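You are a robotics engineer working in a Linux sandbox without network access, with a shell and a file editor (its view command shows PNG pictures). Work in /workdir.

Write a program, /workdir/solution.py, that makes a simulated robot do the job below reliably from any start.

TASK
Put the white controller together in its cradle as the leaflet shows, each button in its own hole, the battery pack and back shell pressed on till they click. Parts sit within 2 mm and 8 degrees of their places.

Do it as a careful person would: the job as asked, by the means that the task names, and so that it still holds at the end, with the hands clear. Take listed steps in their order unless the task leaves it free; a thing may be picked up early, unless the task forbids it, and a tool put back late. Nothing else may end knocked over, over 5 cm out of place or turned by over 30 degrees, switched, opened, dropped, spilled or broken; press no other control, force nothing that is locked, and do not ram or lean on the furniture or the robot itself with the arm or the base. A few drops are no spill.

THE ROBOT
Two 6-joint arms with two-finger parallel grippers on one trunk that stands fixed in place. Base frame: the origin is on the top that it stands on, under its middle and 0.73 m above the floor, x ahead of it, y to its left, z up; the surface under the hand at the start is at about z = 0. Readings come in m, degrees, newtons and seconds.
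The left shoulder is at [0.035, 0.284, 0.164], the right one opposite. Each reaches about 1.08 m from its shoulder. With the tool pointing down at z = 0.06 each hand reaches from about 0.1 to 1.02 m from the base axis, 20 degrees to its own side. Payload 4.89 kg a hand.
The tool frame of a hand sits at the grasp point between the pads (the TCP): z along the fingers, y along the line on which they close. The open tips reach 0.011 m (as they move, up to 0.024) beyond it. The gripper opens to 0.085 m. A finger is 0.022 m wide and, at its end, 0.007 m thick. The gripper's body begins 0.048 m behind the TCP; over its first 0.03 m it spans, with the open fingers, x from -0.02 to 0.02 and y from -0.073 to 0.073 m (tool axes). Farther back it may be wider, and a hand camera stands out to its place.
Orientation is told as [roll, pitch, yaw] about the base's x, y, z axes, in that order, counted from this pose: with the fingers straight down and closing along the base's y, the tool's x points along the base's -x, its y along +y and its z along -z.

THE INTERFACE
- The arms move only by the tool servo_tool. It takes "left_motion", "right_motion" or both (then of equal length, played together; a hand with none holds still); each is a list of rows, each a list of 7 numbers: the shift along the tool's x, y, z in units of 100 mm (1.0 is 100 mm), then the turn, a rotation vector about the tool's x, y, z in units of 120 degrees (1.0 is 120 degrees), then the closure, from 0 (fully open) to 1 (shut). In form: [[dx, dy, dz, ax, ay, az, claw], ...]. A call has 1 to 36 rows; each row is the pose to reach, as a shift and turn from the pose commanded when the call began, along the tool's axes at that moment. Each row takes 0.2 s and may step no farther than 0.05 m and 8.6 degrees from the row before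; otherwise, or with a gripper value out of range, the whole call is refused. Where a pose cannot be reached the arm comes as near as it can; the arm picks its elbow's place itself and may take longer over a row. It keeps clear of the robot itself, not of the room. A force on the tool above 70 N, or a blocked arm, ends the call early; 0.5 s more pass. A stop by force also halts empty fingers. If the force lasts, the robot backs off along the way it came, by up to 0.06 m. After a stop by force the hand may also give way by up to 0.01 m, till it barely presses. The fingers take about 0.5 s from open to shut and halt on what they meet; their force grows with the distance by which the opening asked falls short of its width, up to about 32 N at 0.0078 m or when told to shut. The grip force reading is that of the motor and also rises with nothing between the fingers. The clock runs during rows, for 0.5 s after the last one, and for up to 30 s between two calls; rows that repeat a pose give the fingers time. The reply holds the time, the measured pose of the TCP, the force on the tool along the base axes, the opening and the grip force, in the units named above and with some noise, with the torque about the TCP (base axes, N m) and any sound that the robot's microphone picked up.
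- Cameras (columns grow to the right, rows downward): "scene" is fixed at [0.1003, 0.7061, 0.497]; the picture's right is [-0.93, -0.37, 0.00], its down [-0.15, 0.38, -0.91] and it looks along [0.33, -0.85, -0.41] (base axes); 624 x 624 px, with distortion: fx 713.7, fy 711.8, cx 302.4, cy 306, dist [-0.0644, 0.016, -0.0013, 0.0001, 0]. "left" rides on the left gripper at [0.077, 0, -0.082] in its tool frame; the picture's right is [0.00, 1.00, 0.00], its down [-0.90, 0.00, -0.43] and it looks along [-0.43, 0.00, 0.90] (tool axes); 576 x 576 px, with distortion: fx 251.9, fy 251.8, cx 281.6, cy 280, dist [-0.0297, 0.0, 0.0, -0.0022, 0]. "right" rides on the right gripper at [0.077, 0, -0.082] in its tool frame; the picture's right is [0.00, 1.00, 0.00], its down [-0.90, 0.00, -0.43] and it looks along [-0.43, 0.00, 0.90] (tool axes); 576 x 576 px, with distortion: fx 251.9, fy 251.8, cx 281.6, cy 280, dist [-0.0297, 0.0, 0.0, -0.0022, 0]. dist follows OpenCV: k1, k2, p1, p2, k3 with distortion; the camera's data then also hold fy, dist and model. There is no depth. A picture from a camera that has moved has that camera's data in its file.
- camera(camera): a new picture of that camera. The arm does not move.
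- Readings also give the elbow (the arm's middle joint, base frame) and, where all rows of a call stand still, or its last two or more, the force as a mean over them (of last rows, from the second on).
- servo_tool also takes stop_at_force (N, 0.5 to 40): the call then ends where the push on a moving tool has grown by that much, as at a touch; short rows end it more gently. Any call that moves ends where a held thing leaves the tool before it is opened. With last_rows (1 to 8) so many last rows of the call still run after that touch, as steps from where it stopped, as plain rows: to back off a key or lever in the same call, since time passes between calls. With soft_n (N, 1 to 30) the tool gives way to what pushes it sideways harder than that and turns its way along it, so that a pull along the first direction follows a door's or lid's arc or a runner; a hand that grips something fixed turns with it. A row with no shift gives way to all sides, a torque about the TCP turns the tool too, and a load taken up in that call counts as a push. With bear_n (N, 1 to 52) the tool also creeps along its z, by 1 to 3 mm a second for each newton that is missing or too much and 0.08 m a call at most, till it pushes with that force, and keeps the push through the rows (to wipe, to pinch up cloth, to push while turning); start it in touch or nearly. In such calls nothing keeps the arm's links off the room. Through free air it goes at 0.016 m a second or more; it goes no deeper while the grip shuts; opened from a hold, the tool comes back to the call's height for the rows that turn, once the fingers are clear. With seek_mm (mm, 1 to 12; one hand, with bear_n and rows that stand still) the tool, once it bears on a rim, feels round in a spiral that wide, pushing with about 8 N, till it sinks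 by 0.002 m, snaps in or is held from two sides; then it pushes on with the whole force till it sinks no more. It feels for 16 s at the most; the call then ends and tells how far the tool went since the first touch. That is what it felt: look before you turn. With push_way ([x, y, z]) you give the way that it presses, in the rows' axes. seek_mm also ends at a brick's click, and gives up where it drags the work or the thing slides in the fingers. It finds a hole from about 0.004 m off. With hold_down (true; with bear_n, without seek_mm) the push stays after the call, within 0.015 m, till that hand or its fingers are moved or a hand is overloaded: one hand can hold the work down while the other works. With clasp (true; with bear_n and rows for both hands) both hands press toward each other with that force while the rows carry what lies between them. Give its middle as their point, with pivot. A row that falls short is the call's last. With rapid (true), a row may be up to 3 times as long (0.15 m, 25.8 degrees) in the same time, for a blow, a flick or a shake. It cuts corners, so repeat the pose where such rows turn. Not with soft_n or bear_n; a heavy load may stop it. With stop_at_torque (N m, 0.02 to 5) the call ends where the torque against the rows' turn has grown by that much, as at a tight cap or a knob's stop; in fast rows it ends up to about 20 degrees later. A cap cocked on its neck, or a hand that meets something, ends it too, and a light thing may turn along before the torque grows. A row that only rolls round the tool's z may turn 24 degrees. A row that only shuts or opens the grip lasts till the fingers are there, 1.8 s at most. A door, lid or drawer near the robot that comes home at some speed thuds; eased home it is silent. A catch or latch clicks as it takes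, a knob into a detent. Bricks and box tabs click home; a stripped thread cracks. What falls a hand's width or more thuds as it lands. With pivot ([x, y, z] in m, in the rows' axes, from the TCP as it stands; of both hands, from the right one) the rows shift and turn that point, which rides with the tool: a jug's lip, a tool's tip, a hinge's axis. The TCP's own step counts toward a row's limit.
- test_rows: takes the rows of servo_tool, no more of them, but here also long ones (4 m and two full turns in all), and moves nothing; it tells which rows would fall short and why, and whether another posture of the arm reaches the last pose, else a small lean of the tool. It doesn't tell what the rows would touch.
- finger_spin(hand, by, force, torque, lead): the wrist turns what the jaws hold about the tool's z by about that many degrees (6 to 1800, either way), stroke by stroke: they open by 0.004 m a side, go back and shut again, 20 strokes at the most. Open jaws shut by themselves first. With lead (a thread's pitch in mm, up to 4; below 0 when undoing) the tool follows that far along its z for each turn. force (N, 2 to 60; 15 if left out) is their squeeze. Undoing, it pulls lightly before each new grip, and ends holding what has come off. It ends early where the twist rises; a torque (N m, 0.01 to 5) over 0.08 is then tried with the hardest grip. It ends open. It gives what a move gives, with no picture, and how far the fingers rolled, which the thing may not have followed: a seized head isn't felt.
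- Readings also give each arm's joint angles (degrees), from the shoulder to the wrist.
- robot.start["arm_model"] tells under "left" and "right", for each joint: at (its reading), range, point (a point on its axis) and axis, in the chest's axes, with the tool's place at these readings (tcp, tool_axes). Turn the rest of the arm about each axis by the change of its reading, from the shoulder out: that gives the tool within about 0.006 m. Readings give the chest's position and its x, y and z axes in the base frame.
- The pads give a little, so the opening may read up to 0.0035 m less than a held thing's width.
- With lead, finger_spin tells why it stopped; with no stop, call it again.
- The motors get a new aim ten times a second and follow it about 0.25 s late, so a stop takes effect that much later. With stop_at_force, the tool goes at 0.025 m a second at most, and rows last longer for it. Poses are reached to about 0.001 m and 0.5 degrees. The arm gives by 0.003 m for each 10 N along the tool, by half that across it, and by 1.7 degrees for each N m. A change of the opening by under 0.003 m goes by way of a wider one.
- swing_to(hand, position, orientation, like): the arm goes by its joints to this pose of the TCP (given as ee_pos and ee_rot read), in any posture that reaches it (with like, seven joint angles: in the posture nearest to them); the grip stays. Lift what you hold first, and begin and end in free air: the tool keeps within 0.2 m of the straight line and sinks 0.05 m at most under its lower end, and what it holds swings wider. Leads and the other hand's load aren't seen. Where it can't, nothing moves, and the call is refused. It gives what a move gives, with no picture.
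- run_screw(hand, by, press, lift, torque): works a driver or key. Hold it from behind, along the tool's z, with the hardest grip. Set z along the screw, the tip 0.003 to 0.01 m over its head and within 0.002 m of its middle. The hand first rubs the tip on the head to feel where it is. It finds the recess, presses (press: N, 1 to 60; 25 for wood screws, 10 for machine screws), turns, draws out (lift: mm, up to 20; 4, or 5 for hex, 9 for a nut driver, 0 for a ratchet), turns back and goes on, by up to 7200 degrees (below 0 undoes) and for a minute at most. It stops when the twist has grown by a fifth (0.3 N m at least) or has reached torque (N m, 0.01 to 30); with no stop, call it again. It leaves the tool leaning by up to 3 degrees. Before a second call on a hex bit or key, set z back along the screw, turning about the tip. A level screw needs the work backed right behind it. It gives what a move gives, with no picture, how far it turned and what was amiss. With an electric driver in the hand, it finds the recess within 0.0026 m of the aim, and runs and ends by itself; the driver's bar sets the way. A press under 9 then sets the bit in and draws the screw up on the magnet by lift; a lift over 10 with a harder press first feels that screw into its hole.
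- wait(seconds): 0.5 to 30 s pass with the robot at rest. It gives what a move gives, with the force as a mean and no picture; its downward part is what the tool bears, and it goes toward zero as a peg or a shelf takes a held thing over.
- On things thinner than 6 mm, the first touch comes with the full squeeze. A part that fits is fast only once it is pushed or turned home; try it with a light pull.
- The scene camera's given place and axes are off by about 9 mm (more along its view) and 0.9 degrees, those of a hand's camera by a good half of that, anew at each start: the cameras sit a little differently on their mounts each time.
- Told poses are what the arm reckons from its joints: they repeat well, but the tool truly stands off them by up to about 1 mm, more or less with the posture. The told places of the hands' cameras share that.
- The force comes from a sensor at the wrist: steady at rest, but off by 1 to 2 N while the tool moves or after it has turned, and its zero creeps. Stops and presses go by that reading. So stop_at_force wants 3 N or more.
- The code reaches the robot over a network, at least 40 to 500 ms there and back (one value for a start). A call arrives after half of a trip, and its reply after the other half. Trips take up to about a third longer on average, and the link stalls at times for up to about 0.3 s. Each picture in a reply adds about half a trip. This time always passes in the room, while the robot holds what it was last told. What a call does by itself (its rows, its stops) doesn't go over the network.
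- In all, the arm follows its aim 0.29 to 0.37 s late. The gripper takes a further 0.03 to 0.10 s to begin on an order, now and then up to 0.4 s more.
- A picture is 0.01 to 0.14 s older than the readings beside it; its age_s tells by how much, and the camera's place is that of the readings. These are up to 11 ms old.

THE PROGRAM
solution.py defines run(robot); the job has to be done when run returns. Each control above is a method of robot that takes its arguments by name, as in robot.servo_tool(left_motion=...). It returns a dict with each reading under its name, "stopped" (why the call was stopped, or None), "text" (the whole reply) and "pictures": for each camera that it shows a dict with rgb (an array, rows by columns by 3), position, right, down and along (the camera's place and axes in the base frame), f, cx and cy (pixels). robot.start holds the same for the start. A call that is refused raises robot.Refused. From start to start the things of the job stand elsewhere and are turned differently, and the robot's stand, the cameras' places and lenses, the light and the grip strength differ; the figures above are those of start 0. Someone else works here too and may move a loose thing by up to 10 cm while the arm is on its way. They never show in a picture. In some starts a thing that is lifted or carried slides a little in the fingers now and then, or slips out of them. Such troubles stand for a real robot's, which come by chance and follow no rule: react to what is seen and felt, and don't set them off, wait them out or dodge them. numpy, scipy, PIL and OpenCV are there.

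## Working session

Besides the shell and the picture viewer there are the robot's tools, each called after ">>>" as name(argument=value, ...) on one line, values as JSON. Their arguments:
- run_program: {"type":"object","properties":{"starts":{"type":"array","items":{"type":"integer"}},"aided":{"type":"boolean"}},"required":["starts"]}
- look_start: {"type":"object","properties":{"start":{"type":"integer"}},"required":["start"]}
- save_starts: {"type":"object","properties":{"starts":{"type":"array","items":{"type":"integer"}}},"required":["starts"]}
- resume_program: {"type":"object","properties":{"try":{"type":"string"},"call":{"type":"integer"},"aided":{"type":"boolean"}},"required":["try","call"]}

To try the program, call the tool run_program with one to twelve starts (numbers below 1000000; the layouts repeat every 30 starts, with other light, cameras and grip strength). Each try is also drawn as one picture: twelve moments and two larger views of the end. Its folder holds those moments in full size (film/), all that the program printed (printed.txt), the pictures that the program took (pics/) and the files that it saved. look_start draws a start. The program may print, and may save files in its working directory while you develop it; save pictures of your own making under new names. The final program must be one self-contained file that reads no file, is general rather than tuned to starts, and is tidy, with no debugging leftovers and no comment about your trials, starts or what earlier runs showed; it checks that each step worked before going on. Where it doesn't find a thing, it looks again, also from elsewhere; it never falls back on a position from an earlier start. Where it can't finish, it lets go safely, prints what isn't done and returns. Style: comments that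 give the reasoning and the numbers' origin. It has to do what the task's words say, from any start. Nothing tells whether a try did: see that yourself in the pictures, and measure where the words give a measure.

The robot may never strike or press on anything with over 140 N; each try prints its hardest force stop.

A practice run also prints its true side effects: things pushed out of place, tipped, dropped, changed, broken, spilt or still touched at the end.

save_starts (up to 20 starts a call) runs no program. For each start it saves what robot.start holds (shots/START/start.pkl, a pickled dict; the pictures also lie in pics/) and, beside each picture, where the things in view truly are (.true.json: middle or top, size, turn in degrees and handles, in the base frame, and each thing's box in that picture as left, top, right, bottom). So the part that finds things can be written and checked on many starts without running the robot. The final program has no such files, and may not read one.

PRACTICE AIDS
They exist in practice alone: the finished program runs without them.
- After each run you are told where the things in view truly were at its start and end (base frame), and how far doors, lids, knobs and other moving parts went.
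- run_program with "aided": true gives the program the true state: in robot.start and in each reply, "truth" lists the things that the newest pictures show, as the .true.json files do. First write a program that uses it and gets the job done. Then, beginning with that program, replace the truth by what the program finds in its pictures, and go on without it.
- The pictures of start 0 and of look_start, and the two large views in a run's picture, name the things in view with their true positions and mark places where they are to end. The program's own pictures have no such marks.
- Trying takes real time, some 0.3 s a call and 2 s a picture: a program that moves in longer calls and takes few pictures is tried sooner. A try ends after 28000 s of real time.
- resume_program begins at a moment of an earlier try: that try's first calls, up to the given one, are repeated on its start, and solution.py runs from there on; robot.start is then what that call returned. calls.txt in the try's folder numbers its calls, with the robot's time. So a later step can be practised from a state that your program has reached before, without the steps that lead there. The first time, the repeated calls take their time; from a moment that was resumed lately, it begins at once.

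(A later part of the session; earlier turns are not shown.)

```bash
cd /workdir; wc -l src/*; cat src/m0_head.py src/m1_shapes.py src/m2_kin.py
```

```text
   168 src/m0_head.py
   131 src/m1_shapes.py
   293 src/m2_kin.py
   156 src/m3_move.py
   291 src/m4_view.py
   150 src/m5_kinds.py
   237 src/m6_fit.py
   224 src/m7_bench.py
   241 src/m8_job.py
    61 src/x_collect.py
    27 src/x_probe.py
    45 src/x_trace.py
  2024 total
"""Puts the white controller together in its cradle, in the order of the leaflet.

1. The front shell is found, and both hand cameras are calibrated on it. Its frame
   is the work frame: x towards the shoulder keys, y to the left, z = 0 on the table.
2. The loose parts are spotted by colour. Just before it is fetched, each is
   measured by fitting its shape to close pictures.
3. A grip is chosen that fits both where the part lies and where it has to go. A
   part that lies the wrong way up is first stood on a free place of the work board.
4. Over its seat the held part is measured against the shell by both cameras, so
   that neither a slide in the fingers nor the arm's own error matters. It is
   lowered under a force stop, let go, pressed if it has to click, and looked at.

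Lengths are in mm, angles in degrees, forces in N; a pose is a 4 x 4 matrix.
"""
from dataclasses import dataclass
from functools import cached_property, lru_cache
from itertools import islice, product

import cv2
import numpy as np
from numpy.linalg import inv, norm
from scipy.optimize import least_squares
from scipy.spatial import ConvexHull
from scipy.spatial.transform import Rotation


class Setback(Exception):
    """A step did not work; the message tells what was seen or felt."""


# ---------------------------------------------------------------------- geometry

def shift(x=0.0, y=0.0, z=0.0):
    T = np.eye(4)
    T[:3, 3] = x, y, z
    return T


def turn(axis, angle):
    T = np.eye(4)
    T[:3, :3] = Rotation.from_euler(axis, angle, degrees=True).as_matrix()
    return T


def twist(step, about=(0.0, 0.0, 0.0)):
    """The motion for a shift (step[:3]) and a rotation vector about a point."""
    T = np.eye(4)
    T[:3, :3] = cv2.Rodrigues(np.radians(step[3:]))[0]
    T[:3, 3] = about - T[:3, :3] @ about + step[:3]
    return T


def difference(A, B):
    """Shift and rotation vector that lead from pose B to pose A."""
    rotation = Rotation.from_matrix(A[:3, :3] @ B[:3, :3].T)
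    return np.r_[A[:3, 3] - B[:3, 3], rotation.as_rotvec(degrees=True)]


def angle_between(A, B):
    """The angle between the orientations of poses, or of stacks of poses."""
    trace = (A[..., :3, :3] * B[..., :3, :3]).sum((-1, -2))
    return arccos((trace - 1) / 2)


def arccos(c):
    return np.degrees(np.arccos(np.clip(c, -1, 1)))


def unit(v):
    return v / np.maximum(norm(v, axis=-1, keepdims=True), 1e-9)


def placed(T, points):
    """Points (n x 3) carried by a pose, or by each of a stack of poses."""
    return points @ T[..., :3, :3].swapaxes(-1, -2) + T[..., None, :3, 3]


def point_of(T, point):
    return T[..., :3, :3] @ np.asarray(point, float) + T[..., :3, 3]


def line(A, B, step, angle=8.0):
    """Poses from A (left out) to B, at most `step` and `angle` apart."""
    d = difference(B, A)
    n = max(1, int(np.ceil(max(norm(d[:3]) / step, norm(d[3:]) / angle))))
    return np.array([twist(d * k / n, A[:3, 3]) @ A for k in range(1, n + 1)])


def box(xs, ys, zs):
    return np.array(list(product(xs, ys, zs)), float)


def prism(outline, zs):
    return np.array([(x, y, z) for x, y in outline for z in zs], float)


def lathe(*profile, at=(0.0, 0.0), sides=28):
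    """A turned piece from its (height, radius) pairs."""
    a = np.arange(sides) * 2 * np.pi / sides
    mean = 1 + (np.pi / sides) ** 2 / 3  # gives the polygon the circle's mean radius
    return np.vstack([np.c_[at[0] + mean * r * np.cos(a), at[1] + mean * r * np.sin(a), 0 * a + z]
                      for z, r in profile])


def both_sides(*pieces):
    return [piece * (1, side, 1) for piece in pieces for side in (1, -1)]


class Solid:
    """A union of convex pieces, each given by its corners."""

    def __init__(self, *pieces):
        self.pieces = pieces
        self.hulls = [ConvexHull(piece) for piece in pieces]
        self.faces = [np.unique(hull.equations.round(5), axis=0) for hull in self.hulls]
        self.planes = np.vstack(self.faces)
        self.first = np.cumsum([0] + [len(f) for f in self.faces[:-1]])
        self.corners = np.vstack(pieces)
        self.splits = np.cumsum([len(piece) for piece in pieces[:-1]], dtype=int)
        self.middle = (self.corners.min(0) + self.corners.max(0)) / 2
        self.radius = norm(self.corners - self.middle, axis=1).max()

    def distance(self, points):
        """How far points are outside (below 0: inside); never too much."""
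        height = points @ self.planes[:, :3].T + self.planes[:, 3]
        return np.maximum.reduceat(height, self.first, axis=-1).min(-1)

    def hides(self, eye, points, grow):
        """Whether the solid, grown by so much, cuts the sight line to each point."""
        a = points @ self.planes[:, :3].T + self.planes[:, 3] - grow
        b = eye @ self.planes[:, :3].T + self.planes[:, 3] - grow
        t = a / np.where(a == b, -1e-9, a - b)
        enter = np.maximum.reduceat(np.where(a > b, t, 0), self.first, axis=1)
        leave = np.minimum.reduceat(np.where(a > b, 1, t), self.first, axis=1)
        return (np.maximum(enter, 0) < np.minimum(leave, 1)).any(1)

    def skin(self, spacing):
        """Points that cover the surface."""
        points = [self.corners]
        for piece, hull in zip(self.pieces, self.hulls):
            for triangle in piece[hull.simplices]:
                n = int(np.ceil(1.5 * norm(triangle - np.roll(triangle, 1, 0), axis=1).max() / spacing))
                i, j = np.triu_indices(n + 1)
                points.append(np.c_[i, j - i, n - j] @ triangle / n)
        points = np.vstack(points)
        keep = np.unique((points / spacing).round(), axis=0, return_index=True)[1]
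        return points[keep]

    @cached_property
    def edges(self):
        """Samples of the outer edges: places, directions and both faces' normals."""
        spacing = np.clip(self.radius / 20, 1.0, 3.0)
        rows = []
        for piece, hull in zip(self.pieces, self.hulls):
            for face, k in product(range(len(hull.simplices)), range(3)):
                other = hull.neighbors[face, k]
                n1, n2 = hull.equations[[face, other], :3]
                if other > face and n1 @ n2 < 0.9999:
                    a, b = piece[np.delete(hull.simplices[face], k)]
                    n = max(1, round(norm(b - a) / spacing))
                    rows += [(a + (b - a) * (i + 0.5) / n, unit(b - a), n1, n2) for i in range(n)]
        at, along, n1, n2 = np.array(rows).transpose(1, 0, 2)
        # Where two pieces join, one of an edge's faces is buried: that is no edge.
        free = np.ones(len(at), bool)
        for n, m in ((n1, n2), (n2, n1)):
            onto_face = unit(n * (n * m).sum(1, keepdims=True) - m)
            free &= self.distance(at + 0.1 * n + 0.05 * onto_face) > 0
        return at[free], along[free], n1[free], n2[free]


# ------------------------------------------------------------------------ shapes
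# Sizes of the kit, measured in calibrated close pictures. A part's own frame has
# its origin underneath it, and its axes are the work frame's when it is seated.

BOARD_TOP = 14.0
FLOOR = 32.5  # inside the front shell
RIM = 46.3
WALL = 2.1
HALF_OUTLINE = [(45.1, 70), (35.1, 78.1), (-57, 78.1), (-68.1, 70.1), (-72.1, 56),
                (-68.1, 42), (-59, 34.9), (-37, 31.9), (-29.1, 25.9)]
OUTLINE = np.array(HALF_OUTLINE + [(x, -y) for x, y in HALF_OUTLINE[::-1]])
KEY_GAP = (33, 63)  # the far wall is open between these distances from the middle
# Step 2 of the leaflet tells which button goes where.
BUTTON_HOLES = {"pink": (-2, 46), "purple": (11, 33), "teal": (11, 59), "orange": (24, 46)}
STICK_HOLES = [(-12, 20), (-12, -20)]
CROSS_HOLE = (11, -46)


def chamfered(xs, ys, top, chamfer):
    """A box with a lead-in round its underside."""
    inward = np.array([chamfer, -chamfer])
    return np.vstack([box(xs, ys, (chamfer, top)), box(xs + inward, ys + inward, [0])])


def along_x(piece, height):
    return placed(shift(z=height) @ turn("y", 90), piece)


def wall_runs():
    """Start and end of each straight run of the shell's wall, anticlockwise."""
    far, (inner, outer) = OUTLINE[0, 0], KEY_GAP
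    runs = list(zip(OUTLINE[:-1], OUTLINE[1:]))
    runs += [((far, a), (far, b)) for a, b in ((-70, -outer), (-inner, inner), (outer, 70))]
    return np.array(runs)


def inward(a, b):
    return unit(np.array([a[1] - b[1], b[0] - a[0]]))


def shell_slab(zs):
    """The controller's outline, filled: the body and the two handles."""
    body = HALF_OUTLINE[:2] + [(-29.1, 78.1)]
    handle = [(-37, 78.1)] + HALF_OUTLINE[2:8]
    neck = [(-29.1, 78.1), (-37, 78.1)] + HALF_OUTLINE[7:]
    return [np.vstack(both_sides(prism(body, zs))), *both_sides(prism(handle, zs), prism(neck, zs))]


SHELL_WALLS = Solid(
    *[prism([a, b, a + WALL * inward(a, b), b + WALL * inward(a, b)], (30, RIM)) for a, b in wall_runs()],
    box((41.4, 43), (-12, 12), (FLOOR, 51.5)),  # tabs that guide the back shell
    box((-27, -25.4), (-5, 5), (FLOOR, 51.5)),
    *both_sides(box((-18, 4), (74.2, 76), (FLOOR, 51.5)),
                lathe((FLOOR, 3.5), (45, 3.5), at=(26, 16), sides=8),  # the board's posts and pins
                lathe((45, 1.8), (52, 1.8), at=(26, 16), sides=8),
                lathe((FLOOR, 3.2), (45, 3.2), at=(-16, 60), sides=8)))
SHELL_FLOOR = Solid(*shell_slab((30, FLOOR)))
SHELL_RIBS = Solid(
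    *[lathe((FLOOR, 7.2), (36, 7.2), at=hole, sides=12) for hole in BUTTON_HOLES.values()],
    *both_sides(box((37.6, 39.6), (36, 60), (FLOOR, 38.4)),  # behind a shoulder key
                box((-55, -39), (44.5, 46.5), (FLOOR, 41)),  # round a motor
                box((-55, -39), (65.5, 67.5), (FLOOR, 41)),
                box((-33, -31), (51, 61), (FLOOR, 40.5)),
                box((-63, -61), (51, 61), (FLOOR, 40.5))))

BOARD = Solid(box((-115, 165), (-320, 320), (0, BOARD_TOP)))
BOARD_TILES = Solid(*[box((x, x + 70), (y, y + 80), (BOARD_TOP - 1, BOARD_TOP))  # small, as the lens bends long edges
                      for x in range(-115, 165, 70) for y in range(-320, 320, 80)])
# What is fixed on the work board, all of it black: the cradle and the parts' holders.
HOLDERS = Solid(
    box((45.5, 53), (-20, 20), (BOARD_TOP, 37)),
    box((-37, -29.5), (-18, 18), (BOARD_TOP, 37)),
    *both_sides(box((-53, -28), (78.5, 86), (BOARD_TOP, 37)), box((-60, -36), (28, 74), (BOARD_TOP, 30))),
    *[lathe((BOARD_TOP, 9.3), (19, 9.3), at=(-60, y), sides=12) for y in (135, 172.5, 210, 247.5)],
    *[lathe((BOARD_TOP, 12.5), (19, 12.5), at=(0, y), sides=12) for y in (140, 195)],
    *[box((63, 97), (y - 12.5, y + 12.5), (BOARD_TOP, 20)) for y in (142.5, 197.5)],
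    box((95, 139), (-58, 58), (BOARD_TOP, 23)))
# An A3 sheet that leans back on a stand; the origin is the middle of its lower edge.
LEAFLET = Solid(np.vstack([box((0, 193), (-210, 210), [0]), box([140], (-210, 210), [265])]))
SHEET = Solid(*[box((0, 3), (y, y + 35), (0, 265)) @ [[1, 0, 0], [0, 1, 0], [0.53, 0, 1]] for y in range(-210, 210, 35)])

BUTTON = Solid(lathe((0, 3.5), (1.4, 4.85), (9.5, 4.85)), lathe((9.5, 6.2), (17.6, 6.2)))
STICK = Solid(lathe((0, 7.4), (1.2, 8.5), (4, 8.5)), lathe((4, 4), (9.6, 4)),
              lathe((9.6, 4.5), (14, 9.1), (18.1, 9.1)), lathe((18.1, 12.5), (19.5, 12.5)),
              lathe((19.5, 5.5), (28.1, 5.5)))
CROSS = Solid(chamfered((-11.7, 11.7), (-4, 4), 8.4, 1.1), chamfered((-4, 4), (-11.7, 11.7), 8.4, 1.1),
              lathe((8.4, 14.9), (9.7, 14.9)), lathe((9.7, 6), (18, 6)))
KEY = Solid(chamfered((-1.2, 1.2), (-17.5, 17.5), 12.7, 0.8), chamfered((1.2, 7.7), (-14.5, 14.5), 12.7, 1.2))
MOTOR = Solid(along_x(lathe((-9.1, 9), (9.1, 9)), 9), along_x(lathe((-13.5, 7.2), (13.5, 7.2)), 9))
CIRCUIT = Solid(box((-26, 26), (-66, 66), (0, 1.6)), box((12.5, 25.5), (-7, 7), (1.6, 11)),
                *both_sides(box((-23, -21), (17.5, 24), (1.6, 5)), box((11, 13), (17.5, 24), (1.6, 5)),  # clips
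                            box((-21, -15), (23.7, 25.7), (1.6, 5)), box((5, 11), (23.7, 25.7), (1.6, 5)),
                            lathe((1.6, 2.1), (1.75, 2.1), at=(20, 16), sides=8)))  # holes, as marks
BATTERY = Solid(box((-15, 15), (-23, 23), (0, 10)), *both_sides(box((-13, 13), (16.5, 19.5), (10, 10.15))))
BACK = Solid(*shell_slab((0, 14.4)), chamfered((-21, 19), (-27, 27), 9.3, 2.5) * (1, 1, -1) + (0, 0, 23.7))


def tip_reach(gap):
    """How far the finger tips reach beyond the TCP: they swing on a 57 mm link."""
    return np.sqrt(57.0 ** 2 - (gap / 2 - 5.9) ** 2) - 32.7


class Gripper:
    """The hand's shape in the tool frame, at one opening."""

    def __init__(self, gap):
        y, tip = gap / 2, tip_reach(gap)
        pad = np.vstack([box((-11, 11), (y, y + 7), (tip - 37.5, tip - 2)), box((-9, 9), (y, y + 7), [tip])])
        back = box((-8, 8), (y + 7, y + 13), (tip - 40, tip - 6))
        links = np.vstack([box((-16, 16), (y, y + 31), [tip - 38]), box((-20, 20), (y, y + 34), [tip - 55]),
                           box((-20, 20), (8, 73), [-78]), box((-20, 20), [73], [-52])])
        palm = np.vstack([box((-20, 20), (-22, 22), [-48]), lathe((-72, 38), (-142, 38), sides=12)])
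        camera = [box((64, 103), (-15, 15), (-128, -75)), box((30, 64), (-15, 15), (-135, -115))]
        self.fingers = Solid(*both_sides(pad, back))
        self.body = Solid(*both_sides(links), palm, *camera)
        self.in_sight = Solid(*both_sides(pad, back, links), palm)

    @cached_property
    def finger_points(self):
        return self.fingers.skin(2.5)

    @cached_property
    def body_points(self):
        return self.body.skin(11.0)


@lru_cache(maxsize=None)
def gripper(gap):
    return Gripper(gap)


# -------------------------------------------------------------------------- arms

OPEN = 85
TOOL_DOWN = np.diag([-1.0, 1.0, -1.0, 1.0])
MIRROR = np.diag([1.0, -1.0, 1.0, 1.0])
# Link lengths, from the joints' points in robot.start["arm_model"].
SHOULDER_Z, UPPER_ARM, FOREARM, WRIST_SIDE, WRIST_OUT, WRIST_TO_TCP = 164, 425, 392, 134, 100, 242
# The joints' ranges less a margin. The fifth is also kept 25 degrees from where the
# wrist is singular, as the arm would swing round fast there.
JOINT_LOW = np.array([-165, -90, 8, -60, 25, -170])
JOINT_HIGH = np.array([165, 105, 157, 265, 155, 170])
# The hand camera on its mount, as given; each is calibrated from there.
CAMERA_MOUNT = shift(77, 0, -82) @ turn("y", -25.5) @ turn("z", 90)


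def chain(a, b, radius, count):
    """Balls (x, y, z, radius) that fill a link from a to b."""
    a, b = np.asarray(a, float)[..., None, :], np.asarray(b, float)[..., None, :]
    centres = a + (b - a) * np.linspace(0, 1, count)[:, None]
    return np.concatenate([centres, np.full_like(centres[..., :1], radius)], -1)


def ball_gap(A, B):
    """The least gap between two sets of balls, for each posture."""
    a, b = A[..., :3], B[..., :3]
    square = (a * a).sum(-1)[..., None] + (b * b).sum(-1)[..., None, :] - 2 * a @ b.swapaxes(-1, -2)
    return (np.sqrt(np.maximum(square, 0)) - A[..., 3:] - B[..., None, :, 3]).min((-1, -2))


# The trunk between the arms, in the base frame: foot, bracket and mast.
TRUNK = np.vstack([chain((0, 0, 0), (0, 0, 25), 52, 2), chain((-100, 0, 98), (62, 0, 98), 28, 7),
                   chain((0, 0, 60), (-115, 0, 550), 26, 18)])


class Arm:
    """One arm's readings and kinematics. All poses are in the work frame."""

    def __init__(self, side, start):
        self.side = side
        self.mirror = MIRROR if side == "left" else np.eye(4)  # the left arm mirrors the right
        x, y, _ = np.array(start["arm_model"][side]["point"][0]) * 1000
        self.shoulder = np.array([x, -abs(y), SHOULDER_Z])
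        self.frame = np.eye(4)  # the work frame in this arm's own reckoning
        self.mount = CAMERA_MOUNT
        self.white = np.full(3, 180.0)  # how its camera shows the shell's plastic
        self.opening = OPEN  # what the fingers were last told
        self.load = None  # the part in the hand
        self.other = None
        self.read(start)

    def read(self, reply):
        self.told = shift(*np.array(reply[self.side + "_ee_pos"]) * 1000)
        self.told[:3, :3] = Rotation.from_euler("xyz", reply[self.side + "_ee_rot"], degrees=True).as_matrix()
        self.told = self.told @ TOOL_DOWN
        self.gap = reply[self.side + "_finger_gap"] * 1000
        self.force = np.array(reply[self.side + "_contact_force"])

    @property
    def pose(self):
        return inv(self.frame) @ self.told

    @property
    def hand(self):
        return gripper(int(np.clip(round(self.gap), 0, OPEN)))

    def joints(self, poses):
        """Joint angles for tool poses, elbow up; NaN where there are none."""
        T = self.mirror @ self.frame @ poses
        x, z = T[..., :3, 0], T[..., :3, 2]
        wrist = T[..., :3, 3] - WRIST_TO_TCP * z - self.shoulder
        with np.errstate(invalid="ignore"):
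            pan = np.arctan2(wrist[..., 1], wrist[..., 0]) - np.arcsin(WRIST_SIDE / norm(wrist[..., :2], axis=-1))
            ahead = np.stack([np.cos(pan), np.sin(pan), 0 * pan], -1)
            aside = np.cross((0, 0, 1), ahead)
            out = unit(np.cross(z, aside))
            end = wrist - WRIST_OUT * out
            far, high = (end * ahead).sum(-1), end[..., 2]
            elbow = np.arccos((far ** 2 + high ** 2 - UPPER_ARM ** 2 - FOREARM ** 2) / (2 * UPPER_ARM * FOREARM))
            lift = np.arctan2(far, high) - np.arctan2(FOREARM * np.sin(elbow), UPPER_ARM + FOREARM * np.cos(elbow))
            bend = np.arctan2(out[..., 2], (out * ahead).sum(-1)) + lift + elbow
            swivel = np.arccos((z * aside).sum(-1))
            roll = np.arctan2((x * np.cross(out, z)).sum(-1), -(x * out).sum(-1))
        return np.degrees(np.stack([pan, lift, elbow, bend, swivel, roll], -1))

    def balls(self, poses):
        """Balls round the foot, the long links, the wrist and the hand, as wide as the robot keeps clear."""
        pan, lift, elbow = np.moveaxis(np.radians(self.joints(poses))[..., :3, None], -2, 0)
        T = self.mirror @ self.frame @ poses
        up = np.array([0.0, 0.0, 1.0])
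        ahead = np.concatenate([np.cos(pan), np.sin(pan), 0 * pan], -1)
        aside = np.cross(up, ahead)
        a = self.shoulder + 0 * ahead
        b = a + UPPER_ARM * (np.sin(lift) * ahead + np.cos(lift) * up)
        c = b + FOREARM * (np.sin(lift + elbow) * ahead + np.cos(lift + elbow) * up)
        wrist = point_of(T, (0, 0, -WRIST_TO_TCP))

        def on_tool(p, q, radius, count):
            return chain(point_of(T, p), point_of(T, q), radius, count)

        groups = ([chain(a * (1, 1, 0), a * (1, 1, 0.2), 78, 2), chain(a * (1, 1, 0.5), a, 64, 3)],
                  [chain(a, a + 145 * aside, 82, 5), chain(a + 138 * aside, b + 138 * aside, 64, 12),
                   chain(b + 145 * aside, b, 64, 4), chain(b + 7 * aside, c + 7 * aside, 46, 12)],
                  [chain(c - 10 * aside, c + WRIST_SIDE * aside, 46, 5), chain(c + WRIST_SIDE * aside, wrist, 47, 4)],
                  [on_tool((0, 0, -255), (0, 0, -85), 44, 6), on_tool((0, -52, -62), (0, 52, -62), 26, 4),
                   on_tool((0, -45, -12), (0, 45, -12), 26, 4), on_tool((55, 0, -120), (84, 0, -100), 28, 2)])
        back = inv(self.frame) @ self.mirror
        groups = [np.concatenate(group, -2) for group in groups]
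        return [np.concatenate([placed(back, g[..., :3]), g[..., 3:]], -1) for g in groups]

    def gap_to_other(self, poses, other_pose):
        return ball_gap(np.concatenate(self.balls(poses)[1:], -2), np.concatenate(self.other.balls(other_pose)))

    def sweep(self, start, goal):
        """Poses along the straight line, with the last joint turning evenly so that it stays in range."""
        roll = self.joints(np.array([start, goal]))[:, 5]
        axis = np.cross(start[:3, 2], goal[:3, 2])
        step = np.r_[goal[:3, 3] - start[:3, 3], unit(axis) * arccos(start[:3, 2] @ goal[:3, 2])]
        shares = np.arange(1, 13) / 12
        poses = np.array([twist(step * s, start[:3, 3]) @ start for s in shares])
        return self.rolled(poses, roll[0] + shares * (roll[1] - roll[0]))

    def rolled(self, poses, rolls):
        """The poses with the last joint at these angles; None if one is out of reach."""
        spins = (rolls - self.joints(poses)[:, 5]) * self.mirror[1, 1]
        return None if np.isnan(spins).any() else [T @ turn("z", spin) for T, spin in zip(poses, spins)]

    def rests(self):
        """Poses out of the other arm's way: beside the board, or high above it."""
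        return [inv(self.frame) @ self.mirror @ shift(*self.shoulder[:2]) @ turn("z", pan)
                @ shift(far, WRIST_SIDE, high) @ self.mirror @ TOOL_DOWN
                for pan, far, high in ((0, 290, 200), (0, 330, 540), (35, 290, 640))]

    def foreign(self, point):
        """A cost for reaching over to the other arm's side."""
        return float(np.clip(point_of(self.mirror @ self.frame, point)[1] / 60, 0, 4))

    def effort(self, poses, start=None):
        """Roughly the seconds that it takes to get to each pose."""
        start = self.pose if start is None else start
        roll = abs(self.joints(poses)[..., 5] - self.joints(start)[..., 5])
        return np.maximum(norm(poses[..., :3, 3] - start[..., :3, 3], axis=-1) / 200,
                          np.maximum(roll, angle_between(poses, start)) / 40)


def paced(poses, step, angle=8.0):
    """Rows at an even pace along a way through poses; the first pose is left out."""
    poses = np.array(poses)
    cost = np.maximum(norm(np.diff(poses[:, :3, 3], axis=0), axis=1) / step,
                      angle_between(poses[1:], poses[:-1]) / angle) + 1e-6
    total = np.r_[0, np.cumsum(cost)]
    rows = []
    for s in np.linspace(0, total[-1], int(np.ceil(total[-1])) + 1)[1:]:
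        k = min(np.searchsorted(total, s), len(cost)) - 1
        share = (s - total[k]) / cost[k]
        rows.append(twist(difference(poses[k + 1], poses[k]) * share, poses[k, :3, 3]) @ poses[k])
    return np.array(rows)


# -------------------------------------------------------------------- free space

class Relief:
    """The height of what stands on the table, on a 0.5 mm grid."""

    CELL = 0.5
    LOW, HIGH = np.array([-330, -560]), np.array([450, 560])

    def __init__(self, bodies=(), under=None):
        shape = ((self.HIGH - self.LOW) / self.CELL).astype(int)
        self.height = np.zeros(shape, np.float32) if under is None else under.height.copy()
        self.grown = {}
        for solid, T in bodies:
            for piece, faces in zip(solid.pieces, solid.faces):
                self._raise(placed(T, piece), faces @ inv(T))

    def _cells(self, points):
        cells = np.rint((points[..., :2] - self.LOW) / self.CELL).astype(np.int32)
        return np.clip(cells, 0, np.array(self.height.shape) - 1)

    def _raise(self, corners, faces):
        cells = self._cells(corners)
        low, high = cells.min(0), cells.max(0) + 1
        cover = np.zeros(high - low, np.uint8)
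        cv2.fillConvexPoly(cover, cv2.convexHull((cells - low)[:, ::-1].astype(np.int32)), 1)
        x, y = (np.arange(low[k], high[k]) * self.CELL + self.LOW[k] for k in (0, 1))
        top = np.full(cover.shape, corners[:, 2].max())
        for a, b, c, d in faces[faces[:, 2] > 0.2]:
            top = np.minimum(top, -(a * x[:, None] + b * y + d) / c)
        patch = self.height[low[0]:high[0], low[1]:high[1]]
        np.maximum(patch, top * cover, out=patch)

    def under(self, points, margin=0.0):
        """The greatest height within the margin of each point; for a margin below 0, the least."""
        if margin not in self.grown:
            size = 2 * round(abs(margin) / self.CELL) + 1
            around = cv2.getStructuringElement(cv2.MORPH_ELLIPSE if margin < 10 else cv2.MORPH_RECT, (size, size))
            self.grown[margin] = (cv2.erode if margin < 0 else cv2.dilate)(self.height, around)
        cells = self._cells(points)
        return self.grown[margin][cells[..., 0], cells[..., 1]]

    def room(self, poses, points, margin):
        """For each pose, how far the points could sink before one meets something."""
        rooms = [np.zeros(0)]
        for k in range(0, len(poses), 200):
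            at = placed(poses[k:k + 200], points)
            rooms.append((at[..., 2] - self.under(at, margin)).min(-1))
        return np.concatenate(rooms)


class Space:
    """Where the arms may go. The robot keeps clear of itself but not of the room."""

    CLEAR = 54.0  # no loose part reaches this high, wherever it may have been put
    ROOMY = 12.0
    WALLS = (400.0, 565.0)  # how far the bench's corner leaves room ahead and to the right

    def __init__(self):
        self.leaflet = None
        self.fixed = Relief()

    def furnish(self, leaflet):
        self.leaflet = leaflet
        bodies = [(solid, np.eye(4)) for solid in (BOARD, HOLDERS, SHELL_FLOOR, SHELL_RIBS, SHELL_WALLS)]
        self.fixed = Relief(bodies + [(LEAFLET, leaflet)])

    def slack(self, arm, poses):
        """For each pose, the links' least gap to the room and the robot; below 0 if out of reach."""
        q = arm.joints(poses)
        slack = np.nan_to_num(self.ROOMY + 3 * np.minimum(q - JOINT_LOW, JOINT_HIGH - q).min(-1), nan=-99.0)
        good = slack > 0
        if good.any():
            foot, links, wrist, hand = arm.balls(poses[good])
            moving = np.concatenate([links, wrist, hand], 1)
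            trunk = np.c_[placed(inv(arm.frame), TRUNK[:, :3]), TRUNK[:, 3]]
            upper = np.concatenate([links[:, 8:], wrist, hand[:, :4]], 1)  # the relief sees to the rest
            gaps = [slack[good], ball_gap(hand, np.concatenate([foot, links], 1)), ball_gap(moving, trunk),
                    ball_gap(wrist, np.concatenate([foot, links[:, :17]], 1)),
                    (upper[..., 2] - upper[..., 3]).min(1) - self.CLEAR]
            if self.leaflet is not None:
                gaps += [(LEAFLET.distance(placed(inv(self.leaflet), upper[..., :3])) - upper[..., 3]).min(1),
                         self.WALLS[0] - (moving[..., 0] + moving[..., 3]).max(1),
                         self.WALLS[1] + (moving[:, 24:, 1] - moving[:, 24:, 3]).min(1)]
            slack[good] = np.min(gaps, 0)
        return slack

    def usable(self, arm, poses, others=None):
        """Whether each pose is well in reach, with the other arm in one of the given poses or at rest."""
        good = self.slack(arm, poses) > self.ROOMY
        if good.any():
            gaps = [arm.gap_to_other(poses[good], rest) for rest in others or arm.other.rests()]
            good[good] = np.max(gaps, 0) > self.ROOMY + 3
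        return good

    def aloft(self, poses, points, margin=6.0):
        """How far the points stay above all that is fixed and all that may lie about."""
        lowest = (poses[:, 2, :3] @ points.T).min(1) + poses[:, 2, 3]
        return np.minimum(self.fixed.room(poses, points, margin) - 3, lowest - self.CLEAR)

    def ways(self, arm, goal, points, other_pose):
        """Yields ways through free air, the lowest and most direct first."""
        ends = np.array([arm.pose, goal])
        # An end that is a little tight itself must not rule out every way.
        height = min(0.0, self.aloft(ends, points).min()) - 0.5
        slack = min(5.0, self.slack(arm, ends).min() - 1)
        gaps = arm.gap_to_other(ends, other_pose)
        apart = min(self.ROOMY, gaps[0] - 1)
        for stops in self._detours(arm, *ends) if gaps[1] >= apart else ():
            stops = [ends[0], *stops, goal]
            legs = [arm.sweep(a, b) for a, b in zip(stops, stops[1:])]
            if all(legs):
                way = [ends[0]] + [T for leg in legs for T in leg]
                probe = paced(way, 12.0, 6.0)
                if (self.slack(arm, probe).min() >= slack and self.aloft(probe, points).min() >= height
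                        and arm.gap_to_other(probe, other_pose).min() >= apart):
                    yield way

    @staticmethod
    def _detours(arm, start, goal):
        yield []
        for lift in (12, 30, 70, 140):
            top = min(start[2, 3], goal[2, 3]) + lift
            yield [shift(z=top - T[2, 3]) @ T for T in (start, goal) if T[2, 3] < top]
        # Otherwise the hand is turned, upright, at a place with more room.
        random = np.random.default_rng(0)
        rolls = arm.joints(np.array([start, goal]))[:, 5]
        for _ in range(25):
            share = random.uniform(0.2, 1.0)
            roomy = point_of(inv(arm.frame) @ arm.mirror, random.uniform((230, -220, 120), (360, 0, 300)))
            stops = np.array([shift(*(T[:3, 3] + share * (roomy - T[:3, 3]))) @ TOOL_DOWN for T in (start, goal)])
            stops = arm.rolled(stops, rolls)
            if stops:
                yield stops
```

```bash
cd /workdir; cat src/m3_move.py src/m4_view.py
```

```text
# ------------------------------------------------------------------------ motion

def sight_poses():
    """Tool poses that have the origin in the clear part of the picture, and the way to the camera."""
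    poses, outward = [], []
    # `off` is the sight line's angle from the tool's z: 25.5 is the picture's middle.
    for yaw, lean, off in product(range(0, 360, 15), (-45, -30, -15, 0, 12, 24, 36), (-2, 10, 22, 32)):
        T = turn("z", yaw) @ turn("y", -lean) @ TOOL_DOWN
        poses.append(T @ shift(*-CAMERA_MOUNT[:3, 3]))
        outward.append(-(T @ turn("y", -off))[:3, 2])
    return np.array(poses), np.array(outward)


SIGHT_POSES, SIGHT_LINES = sight_poses()


class Rig:
    """Moves the two arms and takes their pictures."""

    def __init__(self, robot):
        self.robot = robot
        self.space = Space()
        self.arms = left, right = Arm("left", robot.start), Arm("right", robot.start)
        left.other, right.other = right, left

    @staticmethod
    def rows(arm, origin, poses):
        """The servo's rows for poses. Past half a turn, rotation vectors count on instead of flipping."""
        claw = float(np.clip(1 - arm.opening / OPEN, 0, 1))
        rows, last = [], np.zeros(3)
        for T in poses:
            step = difference(inv(origin) @ T, np.eye(4))
            last = min(step[3:], step[3:] - 360 * unit(step[3:]), key=lambda v: norm(v - last))
            rows.append([*(step[:3] / 100).tolist(), *(last / 120).tolist(), claw])
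        return {arm.side + "_motion": rows}

    def run(self, arm, poses, opening=None, **options):
        """Plays poses as rows; gives the last reply, which is the one that stopped, if any did."""
        if opening is not None:
            arm.opening = opening
        origin, poses = arm.pose, np.array(poses)
        while len(poses):
            count = np.argmax(np.r_[angle_between(poses[:36], origin) > 170, True])
            reply = self.robot.servo_tool(**self.rows(arm, origin, poses[:count]), **options)
            for each in self.arms:
                each.read(reply)
            trace_reply(arm, reply)
            if arm.load is not None and arm.opening == 0 and arm.gap < 3:
                raise Setback(f"the {arm.load.kind.name} has left the fingers")
            origin, poses = poses[count - 1], poses[count:]
            if reply["stopped"] or norm(arm.pose[:3, 3] - origin[:3, 3]) > 10:
                break
        return reply

    def confirmed(self, arm, poses):
        """Where the model finds little room, the robot itself is asked whether it would get through."""
        poses = np.array(poses)
        if min(self.space.slack(arm, poses).min(), arm.gap_to_other(poses, arm.other.pose).min()) > 28:
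            return True
        some = poses[np.unique(np.linspace(0, len(poses) - 1, 36).round().astype(int))]
        return "fall short" not in self.robot.test_rows(**self.rows(arm, arm.pose, some))["text"]

    def fingers(self, arm, opening):
        return self.run(arm, [arm.pose], opening)

    def slide(self, arm, goal, step=20.0, opening=None, **options):
        """A short straight move. The repeated row lets the arm, 0.35 s late, come to rest."""
        return self.run(arm, [*line(arm.pose, goal, step), goal], opening, **options)

    def lower(self, arm, goal, slow=3.0, force=5.0):
        """Down to a pose under a force stop, gently for the last mm; gives how far above it the hand ended."""
        near = shift(z=np.clip(arm.pose[2, 3] - goal[2, 3] - 1, 0, slow)) @ goal
        self.run(arm, [*line(arm.pose, near, 5.0), *line(near, goal, 1.2), goal], stop_at_force=force)
        trace('lower', difference(arm.pose, goal), arm.force)
        return arm.pose[2, 3] - goal[2, 3]

    def above(self, arm, pose, opening=None):
        """The pose, raised until the hand and its load are in free air."""
        return shift(z=max(0.0, 1.5 - self.space.aloft(pose[None], self.bulk(arm, opening))[0])) @ pose

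    def rise(self, arm):
        """Straight up into free air, slowly at first."""
        top = self.above(arm, arm.pose)
        height = top[2, 3] - arm.pose[2, 3]
        if height > 2:
            clear = shift(z=min(9.0, height - 1)) @ arm.pose
            self.run(arm, [*line(arm.pose, clear, 3.0), *line(clear, top, 12.0)])

    def bulk(self, arm, opening=None):
        """Points on the hand and on what it holds, in the tool frame."""
        hands = [arm.hand] if opening is None else [arm.hand, gripper(round(opening))]
        points = [p for hand in hands for p in (hand.body_points, hand.fingers.corners, hand.finger_points[::6])]
        if arm.load is not None:
            points.append(placed(arm.load.in_hand, arm.load.kind.skin))
        return np.vstack(points)

    def go(self, arm, goal, opening=None, then=()):
        """Goes to a pose, with the other arm left where it is; False if there is no way."""
        ways = self.space.ways(arm, goal, self.bulk(arm, opening), arm.other.pose)
        for way in islice(ways, 3):
            poses = [*paced(way, 45.0 if arm.load is None else 35.0), goal]
            if self.confirmed(arm, [*poses, *then]):
                reply = self.run(arm, poses, opening)
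                miss = difference(goal, arm.pose)
                if reply["stopped"] or norm(miss[:3]) > 6 or norm(miss[3:]) > 3:
                    raise Setback(f"the {arm.side} arm ended {norm(miss[:3]):.0f} mm short: {reply['stopped']}")
                return True
        return False

    def make_room(self, arm, poses):
        """Takes the other arm away if it is near any of these poses."""
        poses, rests = np.array(poses), arm.other.rests()
        now = arm.gap_to_other(poses, arm.other.pose).min()
        gaps = [min(arm.gap_to_other(poses, rest).min(), 30) for rest in rests]
        for k in np.argsort(np.negative(gaps), kind="stable") if now < 15 else ():
            if gaps[k] > now + 1 and self.go(arm.other, rests[k]):
                break

    def travel(self, arm, goal, opening=None, then=()):
        """Through free air to a pose; the other arm makes room, also for the poses that will follow."""
        self.make_room(arm, [goal, *then])
        return any((rest is None or self.go(arm.other, rest)) and self.go(arm, goal, opening, then)
                   for rest in [None, *arm.other.rests()])

    def viewpoints(self, arm, targets, distance, slant, taken=(), screens=(), beside=False):
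        """Poses that show some points, best first, with their costs.

        The sight line should be `slant` from the vertical, well apart from those already taken and not
        cut by screens. With `beside`, the other arm has to stay where it is.
        """
        fit = abs(arccos(SIGHT_LINES[:, 2]) - slant) / 12
        for outward in taken:
            fit = fit + np.maximum(0, 55 - arccos(SIGHT_LINES @ outward)) / 7
        poses, costs = [], []
        for factor in (1.0, 1.2, 1.45, 1.75, 2.1):
            T = SIGHT_POSES.copy()
            T[:, :3, 3] += targets.mean(0) + SIGHT_LINES * distance * factor
            poses.append(T)
            costs.append(fit + 5 * np.log(factor) + 0.5 * np.nan_to_num(arm.effort(T), nan=99.0))
        poses, costs = np.concatenate(poses), np.concatenate(costs)
        points, good = self.bulk(arm, OPEN), []
        for batch in np.array_split(np.argsort(costs), 60)[:40]:
            if len(good) > 3 and costs[batch[0]] > costs[good].min():
                break
            batch = batch[self.space.aloft(poses[batch], points, 10.0) > 1]
            batch = batch[self.space.usable(arm, poses[batch], [arm.other.pose] if beside else None)]
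            if len(batch):
                eyes = point_of(poses[batch], CAMERA_MOUNT[:3, 3])
                for target in targets:
                    hidden = [solid.hides(point_of(inv(T), target), placed(inv(T), eyes), grow) for solid, T, grow in screens]
                    costs[batch] += 9 / len(targets) * np.any(hidden, 0)
                good += batch.tolist()
        good = sorted(good, key=lambda k: costs[k])
        return poses[good], costs[good]


# ---------------------------------------------------------------------- pictures

class View:
    """A hand camera's picture, and where the camera and both hands stood."""

    def __init__(self, arm, picture):
        self.arm = arm
        self.told = arm.told
        self.hands = [(each, each.told, each.hand) for each in (arm, arm.other)]
        self.rgb = np.asarray(picture["rgb"], np.float32)
        self.size = np.array(self.rgb.shape[1::-1])
        self.focal = np.array([picture["f"], picture.get("fy", picture["f"])])
        self.centre = np.array([picture["cx"], picture["cy"]])
        self.dist = np.array(picture.get("dist", np.zeros(5)), float)
        self.likenesses = {}
        self.backdrop = None
        self.reckon()

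    def reckon(self):
        """Puts the camera where the arm's readings and the calibration say that it was."""
        self.pose = inv(self.arm.frame) @ self.told @ self.arm.mount

    def renewed(self):
        """The view, worked out anew after a calibration."""
        self.reckon()
        self.likenesses.clear()
        for name in ("tones", "behind_hands"):
            vars(self).pop(name, None)
        return self

    @property
    def eye(self):
        return self.pose[:3, 3]

    def project(self, points):
        c = (points - self.eye) @ self.pose[:3, :3]
        xy = c[..., :2] / np.maximum(c[..., 2:], 1.0)
        xy = xy / np.maximum(1, norm(xy, axis=-1, keepdims=True) / 20)
        x, y = np.clip(xy[..., 0], -1.5, 1.5), np.clip(xy[..., 1], -1.5, 1.5)  # the lens model ends with the picture
        k1, k2, p1, p2, k3 = self.dist
        r2 = x * x + y * y
        skew = np.stack([2 * p1 * x * y + p2 * (r2 + 2 * x * x), p1 * (r2 + 2 * y * y) + 2 * p2 * x * y], -1)
        return (xy * (1 + r2 * (k1 + r2 * (k2 + r2 * k3)))[..., None] + skew) * self.focal + self.centre

    def rays(self, pixels):
        K = np.array([[self.focal[0], 0, self.centre[0]], [0, self.focal[1], self.centre[1]], [0, 0, 1]])
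        xy = cv2.undistortPoints(np.asarray(pixels, float).reshape(-1, 1, 2), K, self.dist)[:, 0]
        return unit(np.c_[xy, np.ones(len(xy))] @ self.pose[:3, :3].T)

    def hand_screens(self, grow=1.5):
        return [(hand.in_sight, inv(arm.frame) @ told, grow) for arm, told, hand in self.hands]

    def shows(self, points, screens=()):
        """Which points are in the picture and behind neither a hand nor a screen (solid, pose, grown by)."""
        pixels = self.project(points)
        seen = ((pixels > 4) & (pixels < self.size - 5)).all(1)
        for solid, T, grow in [*self.hand_screens(), *screens]:
            back = inv(T)
            eye, local = point_of(back, self.eye), placed(back, points)
            miss = norm(np.cross(unit(local - eye), solid.middle - eye), axis=1)
            near = seen & (miss < solid.radius + 2 * max(grow, 0))
            if near.any():
                seen[near] = ~solid.hides(eye, local[near], grow)
        return seen

    def cover(self, solid, T):
        """The pixels that a solid takes up."""
        mask = np.zeros(self.rgb.shape[:2], np.uint8)
        for piece in solid.pieces:
            corners = placed(T, piece)
            if self.depth(corners).max() > 5:
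                outline = cv2.convexHull(np.rint(self.project(corners) * 16).astype(np.int32))
                cv2.fillConvexPoly(mask, outline, 1, shift=4)
        return mask

    def depth(self, points):
        return (points - self.eye) @ self.pose[:3, 2]

    @cached_property
    def behind_hands(self):
        return grown(sum(self.cover(solid, T) for solid, T, _ in self.hand_screens()), 4)

    @cached_property
    def tones(self):
        """Hue, saturation and level, from logarithms, so that shade changes the level alone."""
        light = np.log(cv2.GaussianBlur(self.rgb, (0, 0), 0.8) / self.arm.white + 0.03).astype(np.float32)
        red, blue = light[..., 0] - light[..., 1], light[..., 2] - light[..., 1]
        return np.degrees(np.arctan2(blue, red)), np.hypot(red, blue), light.max(2)

    def likeness(self, colour):
        """From 0 to 1, how well each pixel lies within a colour's ranges."""
        if colour not in self.likenesses:
            hue, saturation, level = self.tones
            hues, saturations, levels = colour
            hue = (hue - np.mean(hues) + 180) % 360 - 180 + np.mean(hues)
            inside = [np.minimum(value - low, high - value) / soft for value, (low, high), soft
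                      in ((hue, hues, 10), (saturation, saturations, 0.12), (level, levels, 0.4))]
            self.likenesses[colour] = (255 * np.clip(np.min(inside, 0) + 0.5, 0, 1)).astype(np.uint8)
        return self.likenesses[colour] / np.float32(255)

    def slopes(self, points, normals):
        """Pixels along each normal for a mm that its point moves, in x, y and z."""
        moved = self.project(points[:, None] + 0.01 * np.eye(3)) - self.project(points)[:, None]
        return (moved * normals[:, None]).sum(-1) / 0.01

    def normals(self, points, along, towards):
        """Pixels of edge points, and the edges' normals in the picture, on the side given."""
        pixels = self.project(points)
        normals = unit((self.project(points + 0.05 * along) - pixels)[:, ::-1] * (1, -1))
        side = ((self.project(points + 0.05 * towards) - pixels) * normals).sum(1, keepdims=True)
        return pixels, np.where(side < 0, -normals, normals)


def grown(mask, pixels):
    return cv2.dilate(mask.astype(np.uint8), np.ones((2 * pixels + 1,) * 2, np.uint8)) > 0


def sample(image, pixels):
    pixels = np.asarray(pixels, np.float32)
    return cv2.remap(image, pixels[..., 0], pixels[..., 1], cv2.INTER_LINEAR, borderMode=cv2.BORDER_REPLICATE)


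def steps_across(image, pixels, normals, reach):
    """The picture's change over 1.5 pixels at each half pixel along the normals, and those offsets."""
    offsets = np.arange(-reach - 1.25, reach + 1.3, 0.5)
    profile = sample(image, pixels[:, None] + normals[:, None] * offsets[:, None])
    return profile[:, 3:] - profile[:, :-3], offsets[3:] - 0.75


def best_step(strength, offsets, reach, suits=1.0):
    """Where each row's strongest peak lies, near and suitable ones preferred, and how strong it is."""
    a, b, c = strength[:, :-2], strength[:, 1:-1], strength[:, 2:]
    peaks = np.where((b > a) & (b >= c), (strength * suits)[:, 1:-1], 0)
    k = (peaks * np.exp(-(offsets[1:-1] / reach) ** 2)).argmax(1)
    a, b, c, peak = (v[np.arange(len(k)), k] for v in (a, b, c, peaks))
    return offsets[k + 1] + np.clip(0.25 * (a - c) / np.minimum(a - 2 * b + c, -1e-6), -0.5, 0.5), peak


def pixel_moves(slopes, levers):
    """Pixels along each edge point's normal for a mm of shift and a degree of turn."""
    return np.c_[slopes, np.radians(np.cross(levers, slopes))]


def solve_edges(moves, offsets, weights, scale, stiffness, pull):
    """The shift and turn that lay edge points on the edges found, with stray ones discounted.

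    A spring of the given stiffness draws the answer towards `pull`. Also gives the
    information matrix of the edges alone.
    """
    step = np.zeros(6)
    for loose in (2.5, 1.5, 1.0):
        w = weights / (1 + ((offsets - moves @ step) / (scale * loose)) ** 2) ** 2
        information = moves.T @ (moves * w[:, None])
        step = np.linalg.solve(information + stiffness, moves.T @ (w * offsets) + stiffness @ pull)
    return step, information


# ---------------------------------------------------- the front shell as a gauge

def shell_edges():
    """Points on the shell's crisp edges, the edges' directions, and the side on which each is white."""
    rows = []

    def straight(a, b, z, white):
        n = max(2, round(norm(b - a) / 2.5))
        for share in (np.arange(n) + 0.8) / (n + 0.6):
            rows.append(((*(a + share * (b - a)), z), (*unit(b - a), 0), (*white, 0)))

    def circle(at, radius, z):
        for angle in np.arange(0, 2 * np.pi, 2.0 / radius):
            out = np.array([np.cos(angle), np.sin(angle)])
            rows.append(((*(at + radius * out), z), (-out[1], out[0], 0), (*out, 0)))

    for a, b in wall_runs():
        inner = inward(a, b)
        straight(a, b, RIM, inner)
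        straight(a, b, 30.0, inner)
        straight(a + WALL * inner, b + WALL * inner, RIM, -inner)
    for hole in BUTTON_HOLES.values():
        circle(hole, 5.1, 35.9)
    for hole in STICK_HOLES:
        circle(hole, 9.4, 34.3)
    quarter = np.array([12 - 4.4j, 12 + 4.4j, 4.4 + 4.4j])
    cross = np.concatenate([quarter * 1j ** k for k in range(4)])
    cross = np.c_[cross.real, cross.imag] + CROSS_HOLE
    for a, b in zip(cross, np.roll(cross, -1, 0)):
        straight(a, b, 35.1, -inward(a, b))
    return np.array(rows).transpose(1, 0, 2)


SHELL_EDGES = shell_edges()


def slide_onto(view, at, along, white, slack):
    """Moves the camera by the shift, of up to so many mm, that suits the edges best."""
    slope = np.dstack(np.gradient(cv2.GaussianBlur(view.rgb.mean(2), (0, 0), 1.3))[::-1])
    _, normals = view.normals(at, along, white)
    shifts = np.array(list(product(np.arange(-slack, slack + 1, 2.0), repeat=3)))
    rises = (sample(slope, view.project(at[:, None] - shifts)) * normals[:, None]).sum(-1)
    view.pose = shift(*shifts[np.tanh(rises / 6).sum(0).argmax()]) @ view.pose


def gauge(view, slack, screens=()):
    """Corrects the camera's pose so that the shell's edges fit; gives the share that do, and their information.

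    `slack` is how many mm, and tenths of a degree, the pose may be off beforehand.
    """
    start, share, information = view.pose, 0.0, np.zeros((6, 6))
    at, _, white = SHELL_EDGES
    facing = ((view.eye - at) * white).sum(1) < -10  # a wall's lower edge shows from outside only
    at, along, white = SHELL_EDGES[:, view.shows(at, [(SHELL_WALLS, np.eye(4), -0.3), *screens])
                                   & (facing | (at[:, 2] > 31))]
    if len(at) < 60:
        return share, information
    if slack > 2:
        slide_onto(view, at[::4], along[::4], white[::4], slack)
    stiffness = 0.5 * np.diag(np.repeat([slack, slack / 10], 3) ** -2.0)
    for reach in (6, 5, 4, 3, 3, 2.5, 2.5, 2.5) if slack > 2 else (3, 2.5, 2.5):
        pixels, normals = view.normals(at, along, white)
        change, offsets = steps_across(view.rgb, pixels, normals, reach)
        offset, strength = best_step(change.mean(-1), offsets, reach)
        step, information = solve_edges(pixel_moves(-view.slopes(at, normals), at - view.eye), offset, strength > 5,
                                        reach / 2, stiffness, difference(start, view.pose))
        view.pose = twist(step, view.eye) @ view.pose
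        share = ((abs(offset) < 1) & (strength > 5)).mean()
    return share, information


def from_above(view, image, low, high, cell, z):
    """The picture laid on the plane at this height: rows along x, columns along y."""
    x, y = np.meshgrid(*(np.arange(low[k], high[k], cell) for k in (0, 1)), indexing="ij")
    return sample(image, view.project(np.stack([x, y, 0 * x + z], -1)))


def spot_shell(view):
    """The front shell's pose in the arm's own frame, and the share of its edges that were seen there."""
    cell, low, half = 3.0, np.array([0, -450]), 38
    white = from_above(view, view.rgb.min(2), low, (650, 450), cell, 42.0)
    matches = []
    for yaw in range(0, 360, 6):
        pattern = np.zeros((2 * half + 1, 2 * half + 1), np.float32)
        outline, holes = ((np.array(xy) @ turn("z", yaw)[:2, :2].T / cell + half)[:, ::-1].round().astype(np.int32)
                          for xy in (OUTLINE, STICK_HOLES + [CROSS_HOLE]))
        cv2.fillPoly(pattern, [outline], 1.0)
        for hole in holes:
            cv2.circle(pattern, hole.tolist(), 3, -1.0, -1)  # these tell it from the back shell
        _, score, _, corner = cv2.minMaxLoc(cv2.matchTemplate(white, pattern, cv2.TM_CCOEFF_NORMED))
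        matches.append((score, yaw, *(low + (np.array(corner[::-1]) + half) * cell)))
    camera, best = view.pose, (0.0, None)
    for _, yaw, x, y in sorted(matches)[-8:]:
        view.pose = inv(shift(x, y) @ turn("z", yaw)) @ camera
        share, _ = gauge(view, 8.0)
        if share > best[0]:
            T = view.arm.frame @ camera @ inv(view.pose)
            best = share, shift(*point_of(T, (0, 0, RIM))[:2]) @ turn("z", np.degrees(np.arctan2(T[1, 0], T[0, 0])))
    view.pose = camera
    return best


def calibrate(arm, sightings):
    """Finds the camera's mount and the shell's place from (gauged view, information)."""
    wander = np.diag(np.repeat([0.2, 0.05], 3) ** 2)  # of the true tool about the told one, from pose to pose
    roots = [np.linalg.cholesky(inv(wander + 0.2 * inv(information + 1e-6 * np.eye(6)))).T
             for _, information in sightings]
    frame = arm.frame

    def model(p):
        return CAMERA_MOUNT @ twist(p[:6]), frame @ shift(*p[6:9]) @ turn("z", p[9])

    def misfit(p):
        mount, shell = model(p)
        misses = [root @ difference(inv(shell) @ view.told @ mount, view.pose)
                  for root, (view, _) in zip(roots, sightings)]
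        return np.concatenate([*misses, p[:3] / 5.0, p[3:6] / 0.6, [shell[2, 3] / 1.5]])

    fit = least_squares(misfit, np.zeros(10), loss="soft_l1", f_scale=2.0)
    arm.mount, arm.frame = model(fit.x)
    return np.sqrt(np.mean(fit.fun ** 2))


def white_of(views):
    """The colour of the shell's well lit inside, in views that were gauged on it."""
    whites = []
    for view in views:
        pixels = view.rgb[(view.cover(SHELL_FLOOR, np.eye(4)) > 0) & ~view.behind_hands]
        if len(pixels) > 500:
            low, high = np.percentile(pixels[:, 1], (55, 85))
            whites.append(pixels[(pixels[:, 1] >= low) & (pixels[:, 1] <= high)].mean(0))
    return np.mean(whites or [views[0].arm.white], 0)
```

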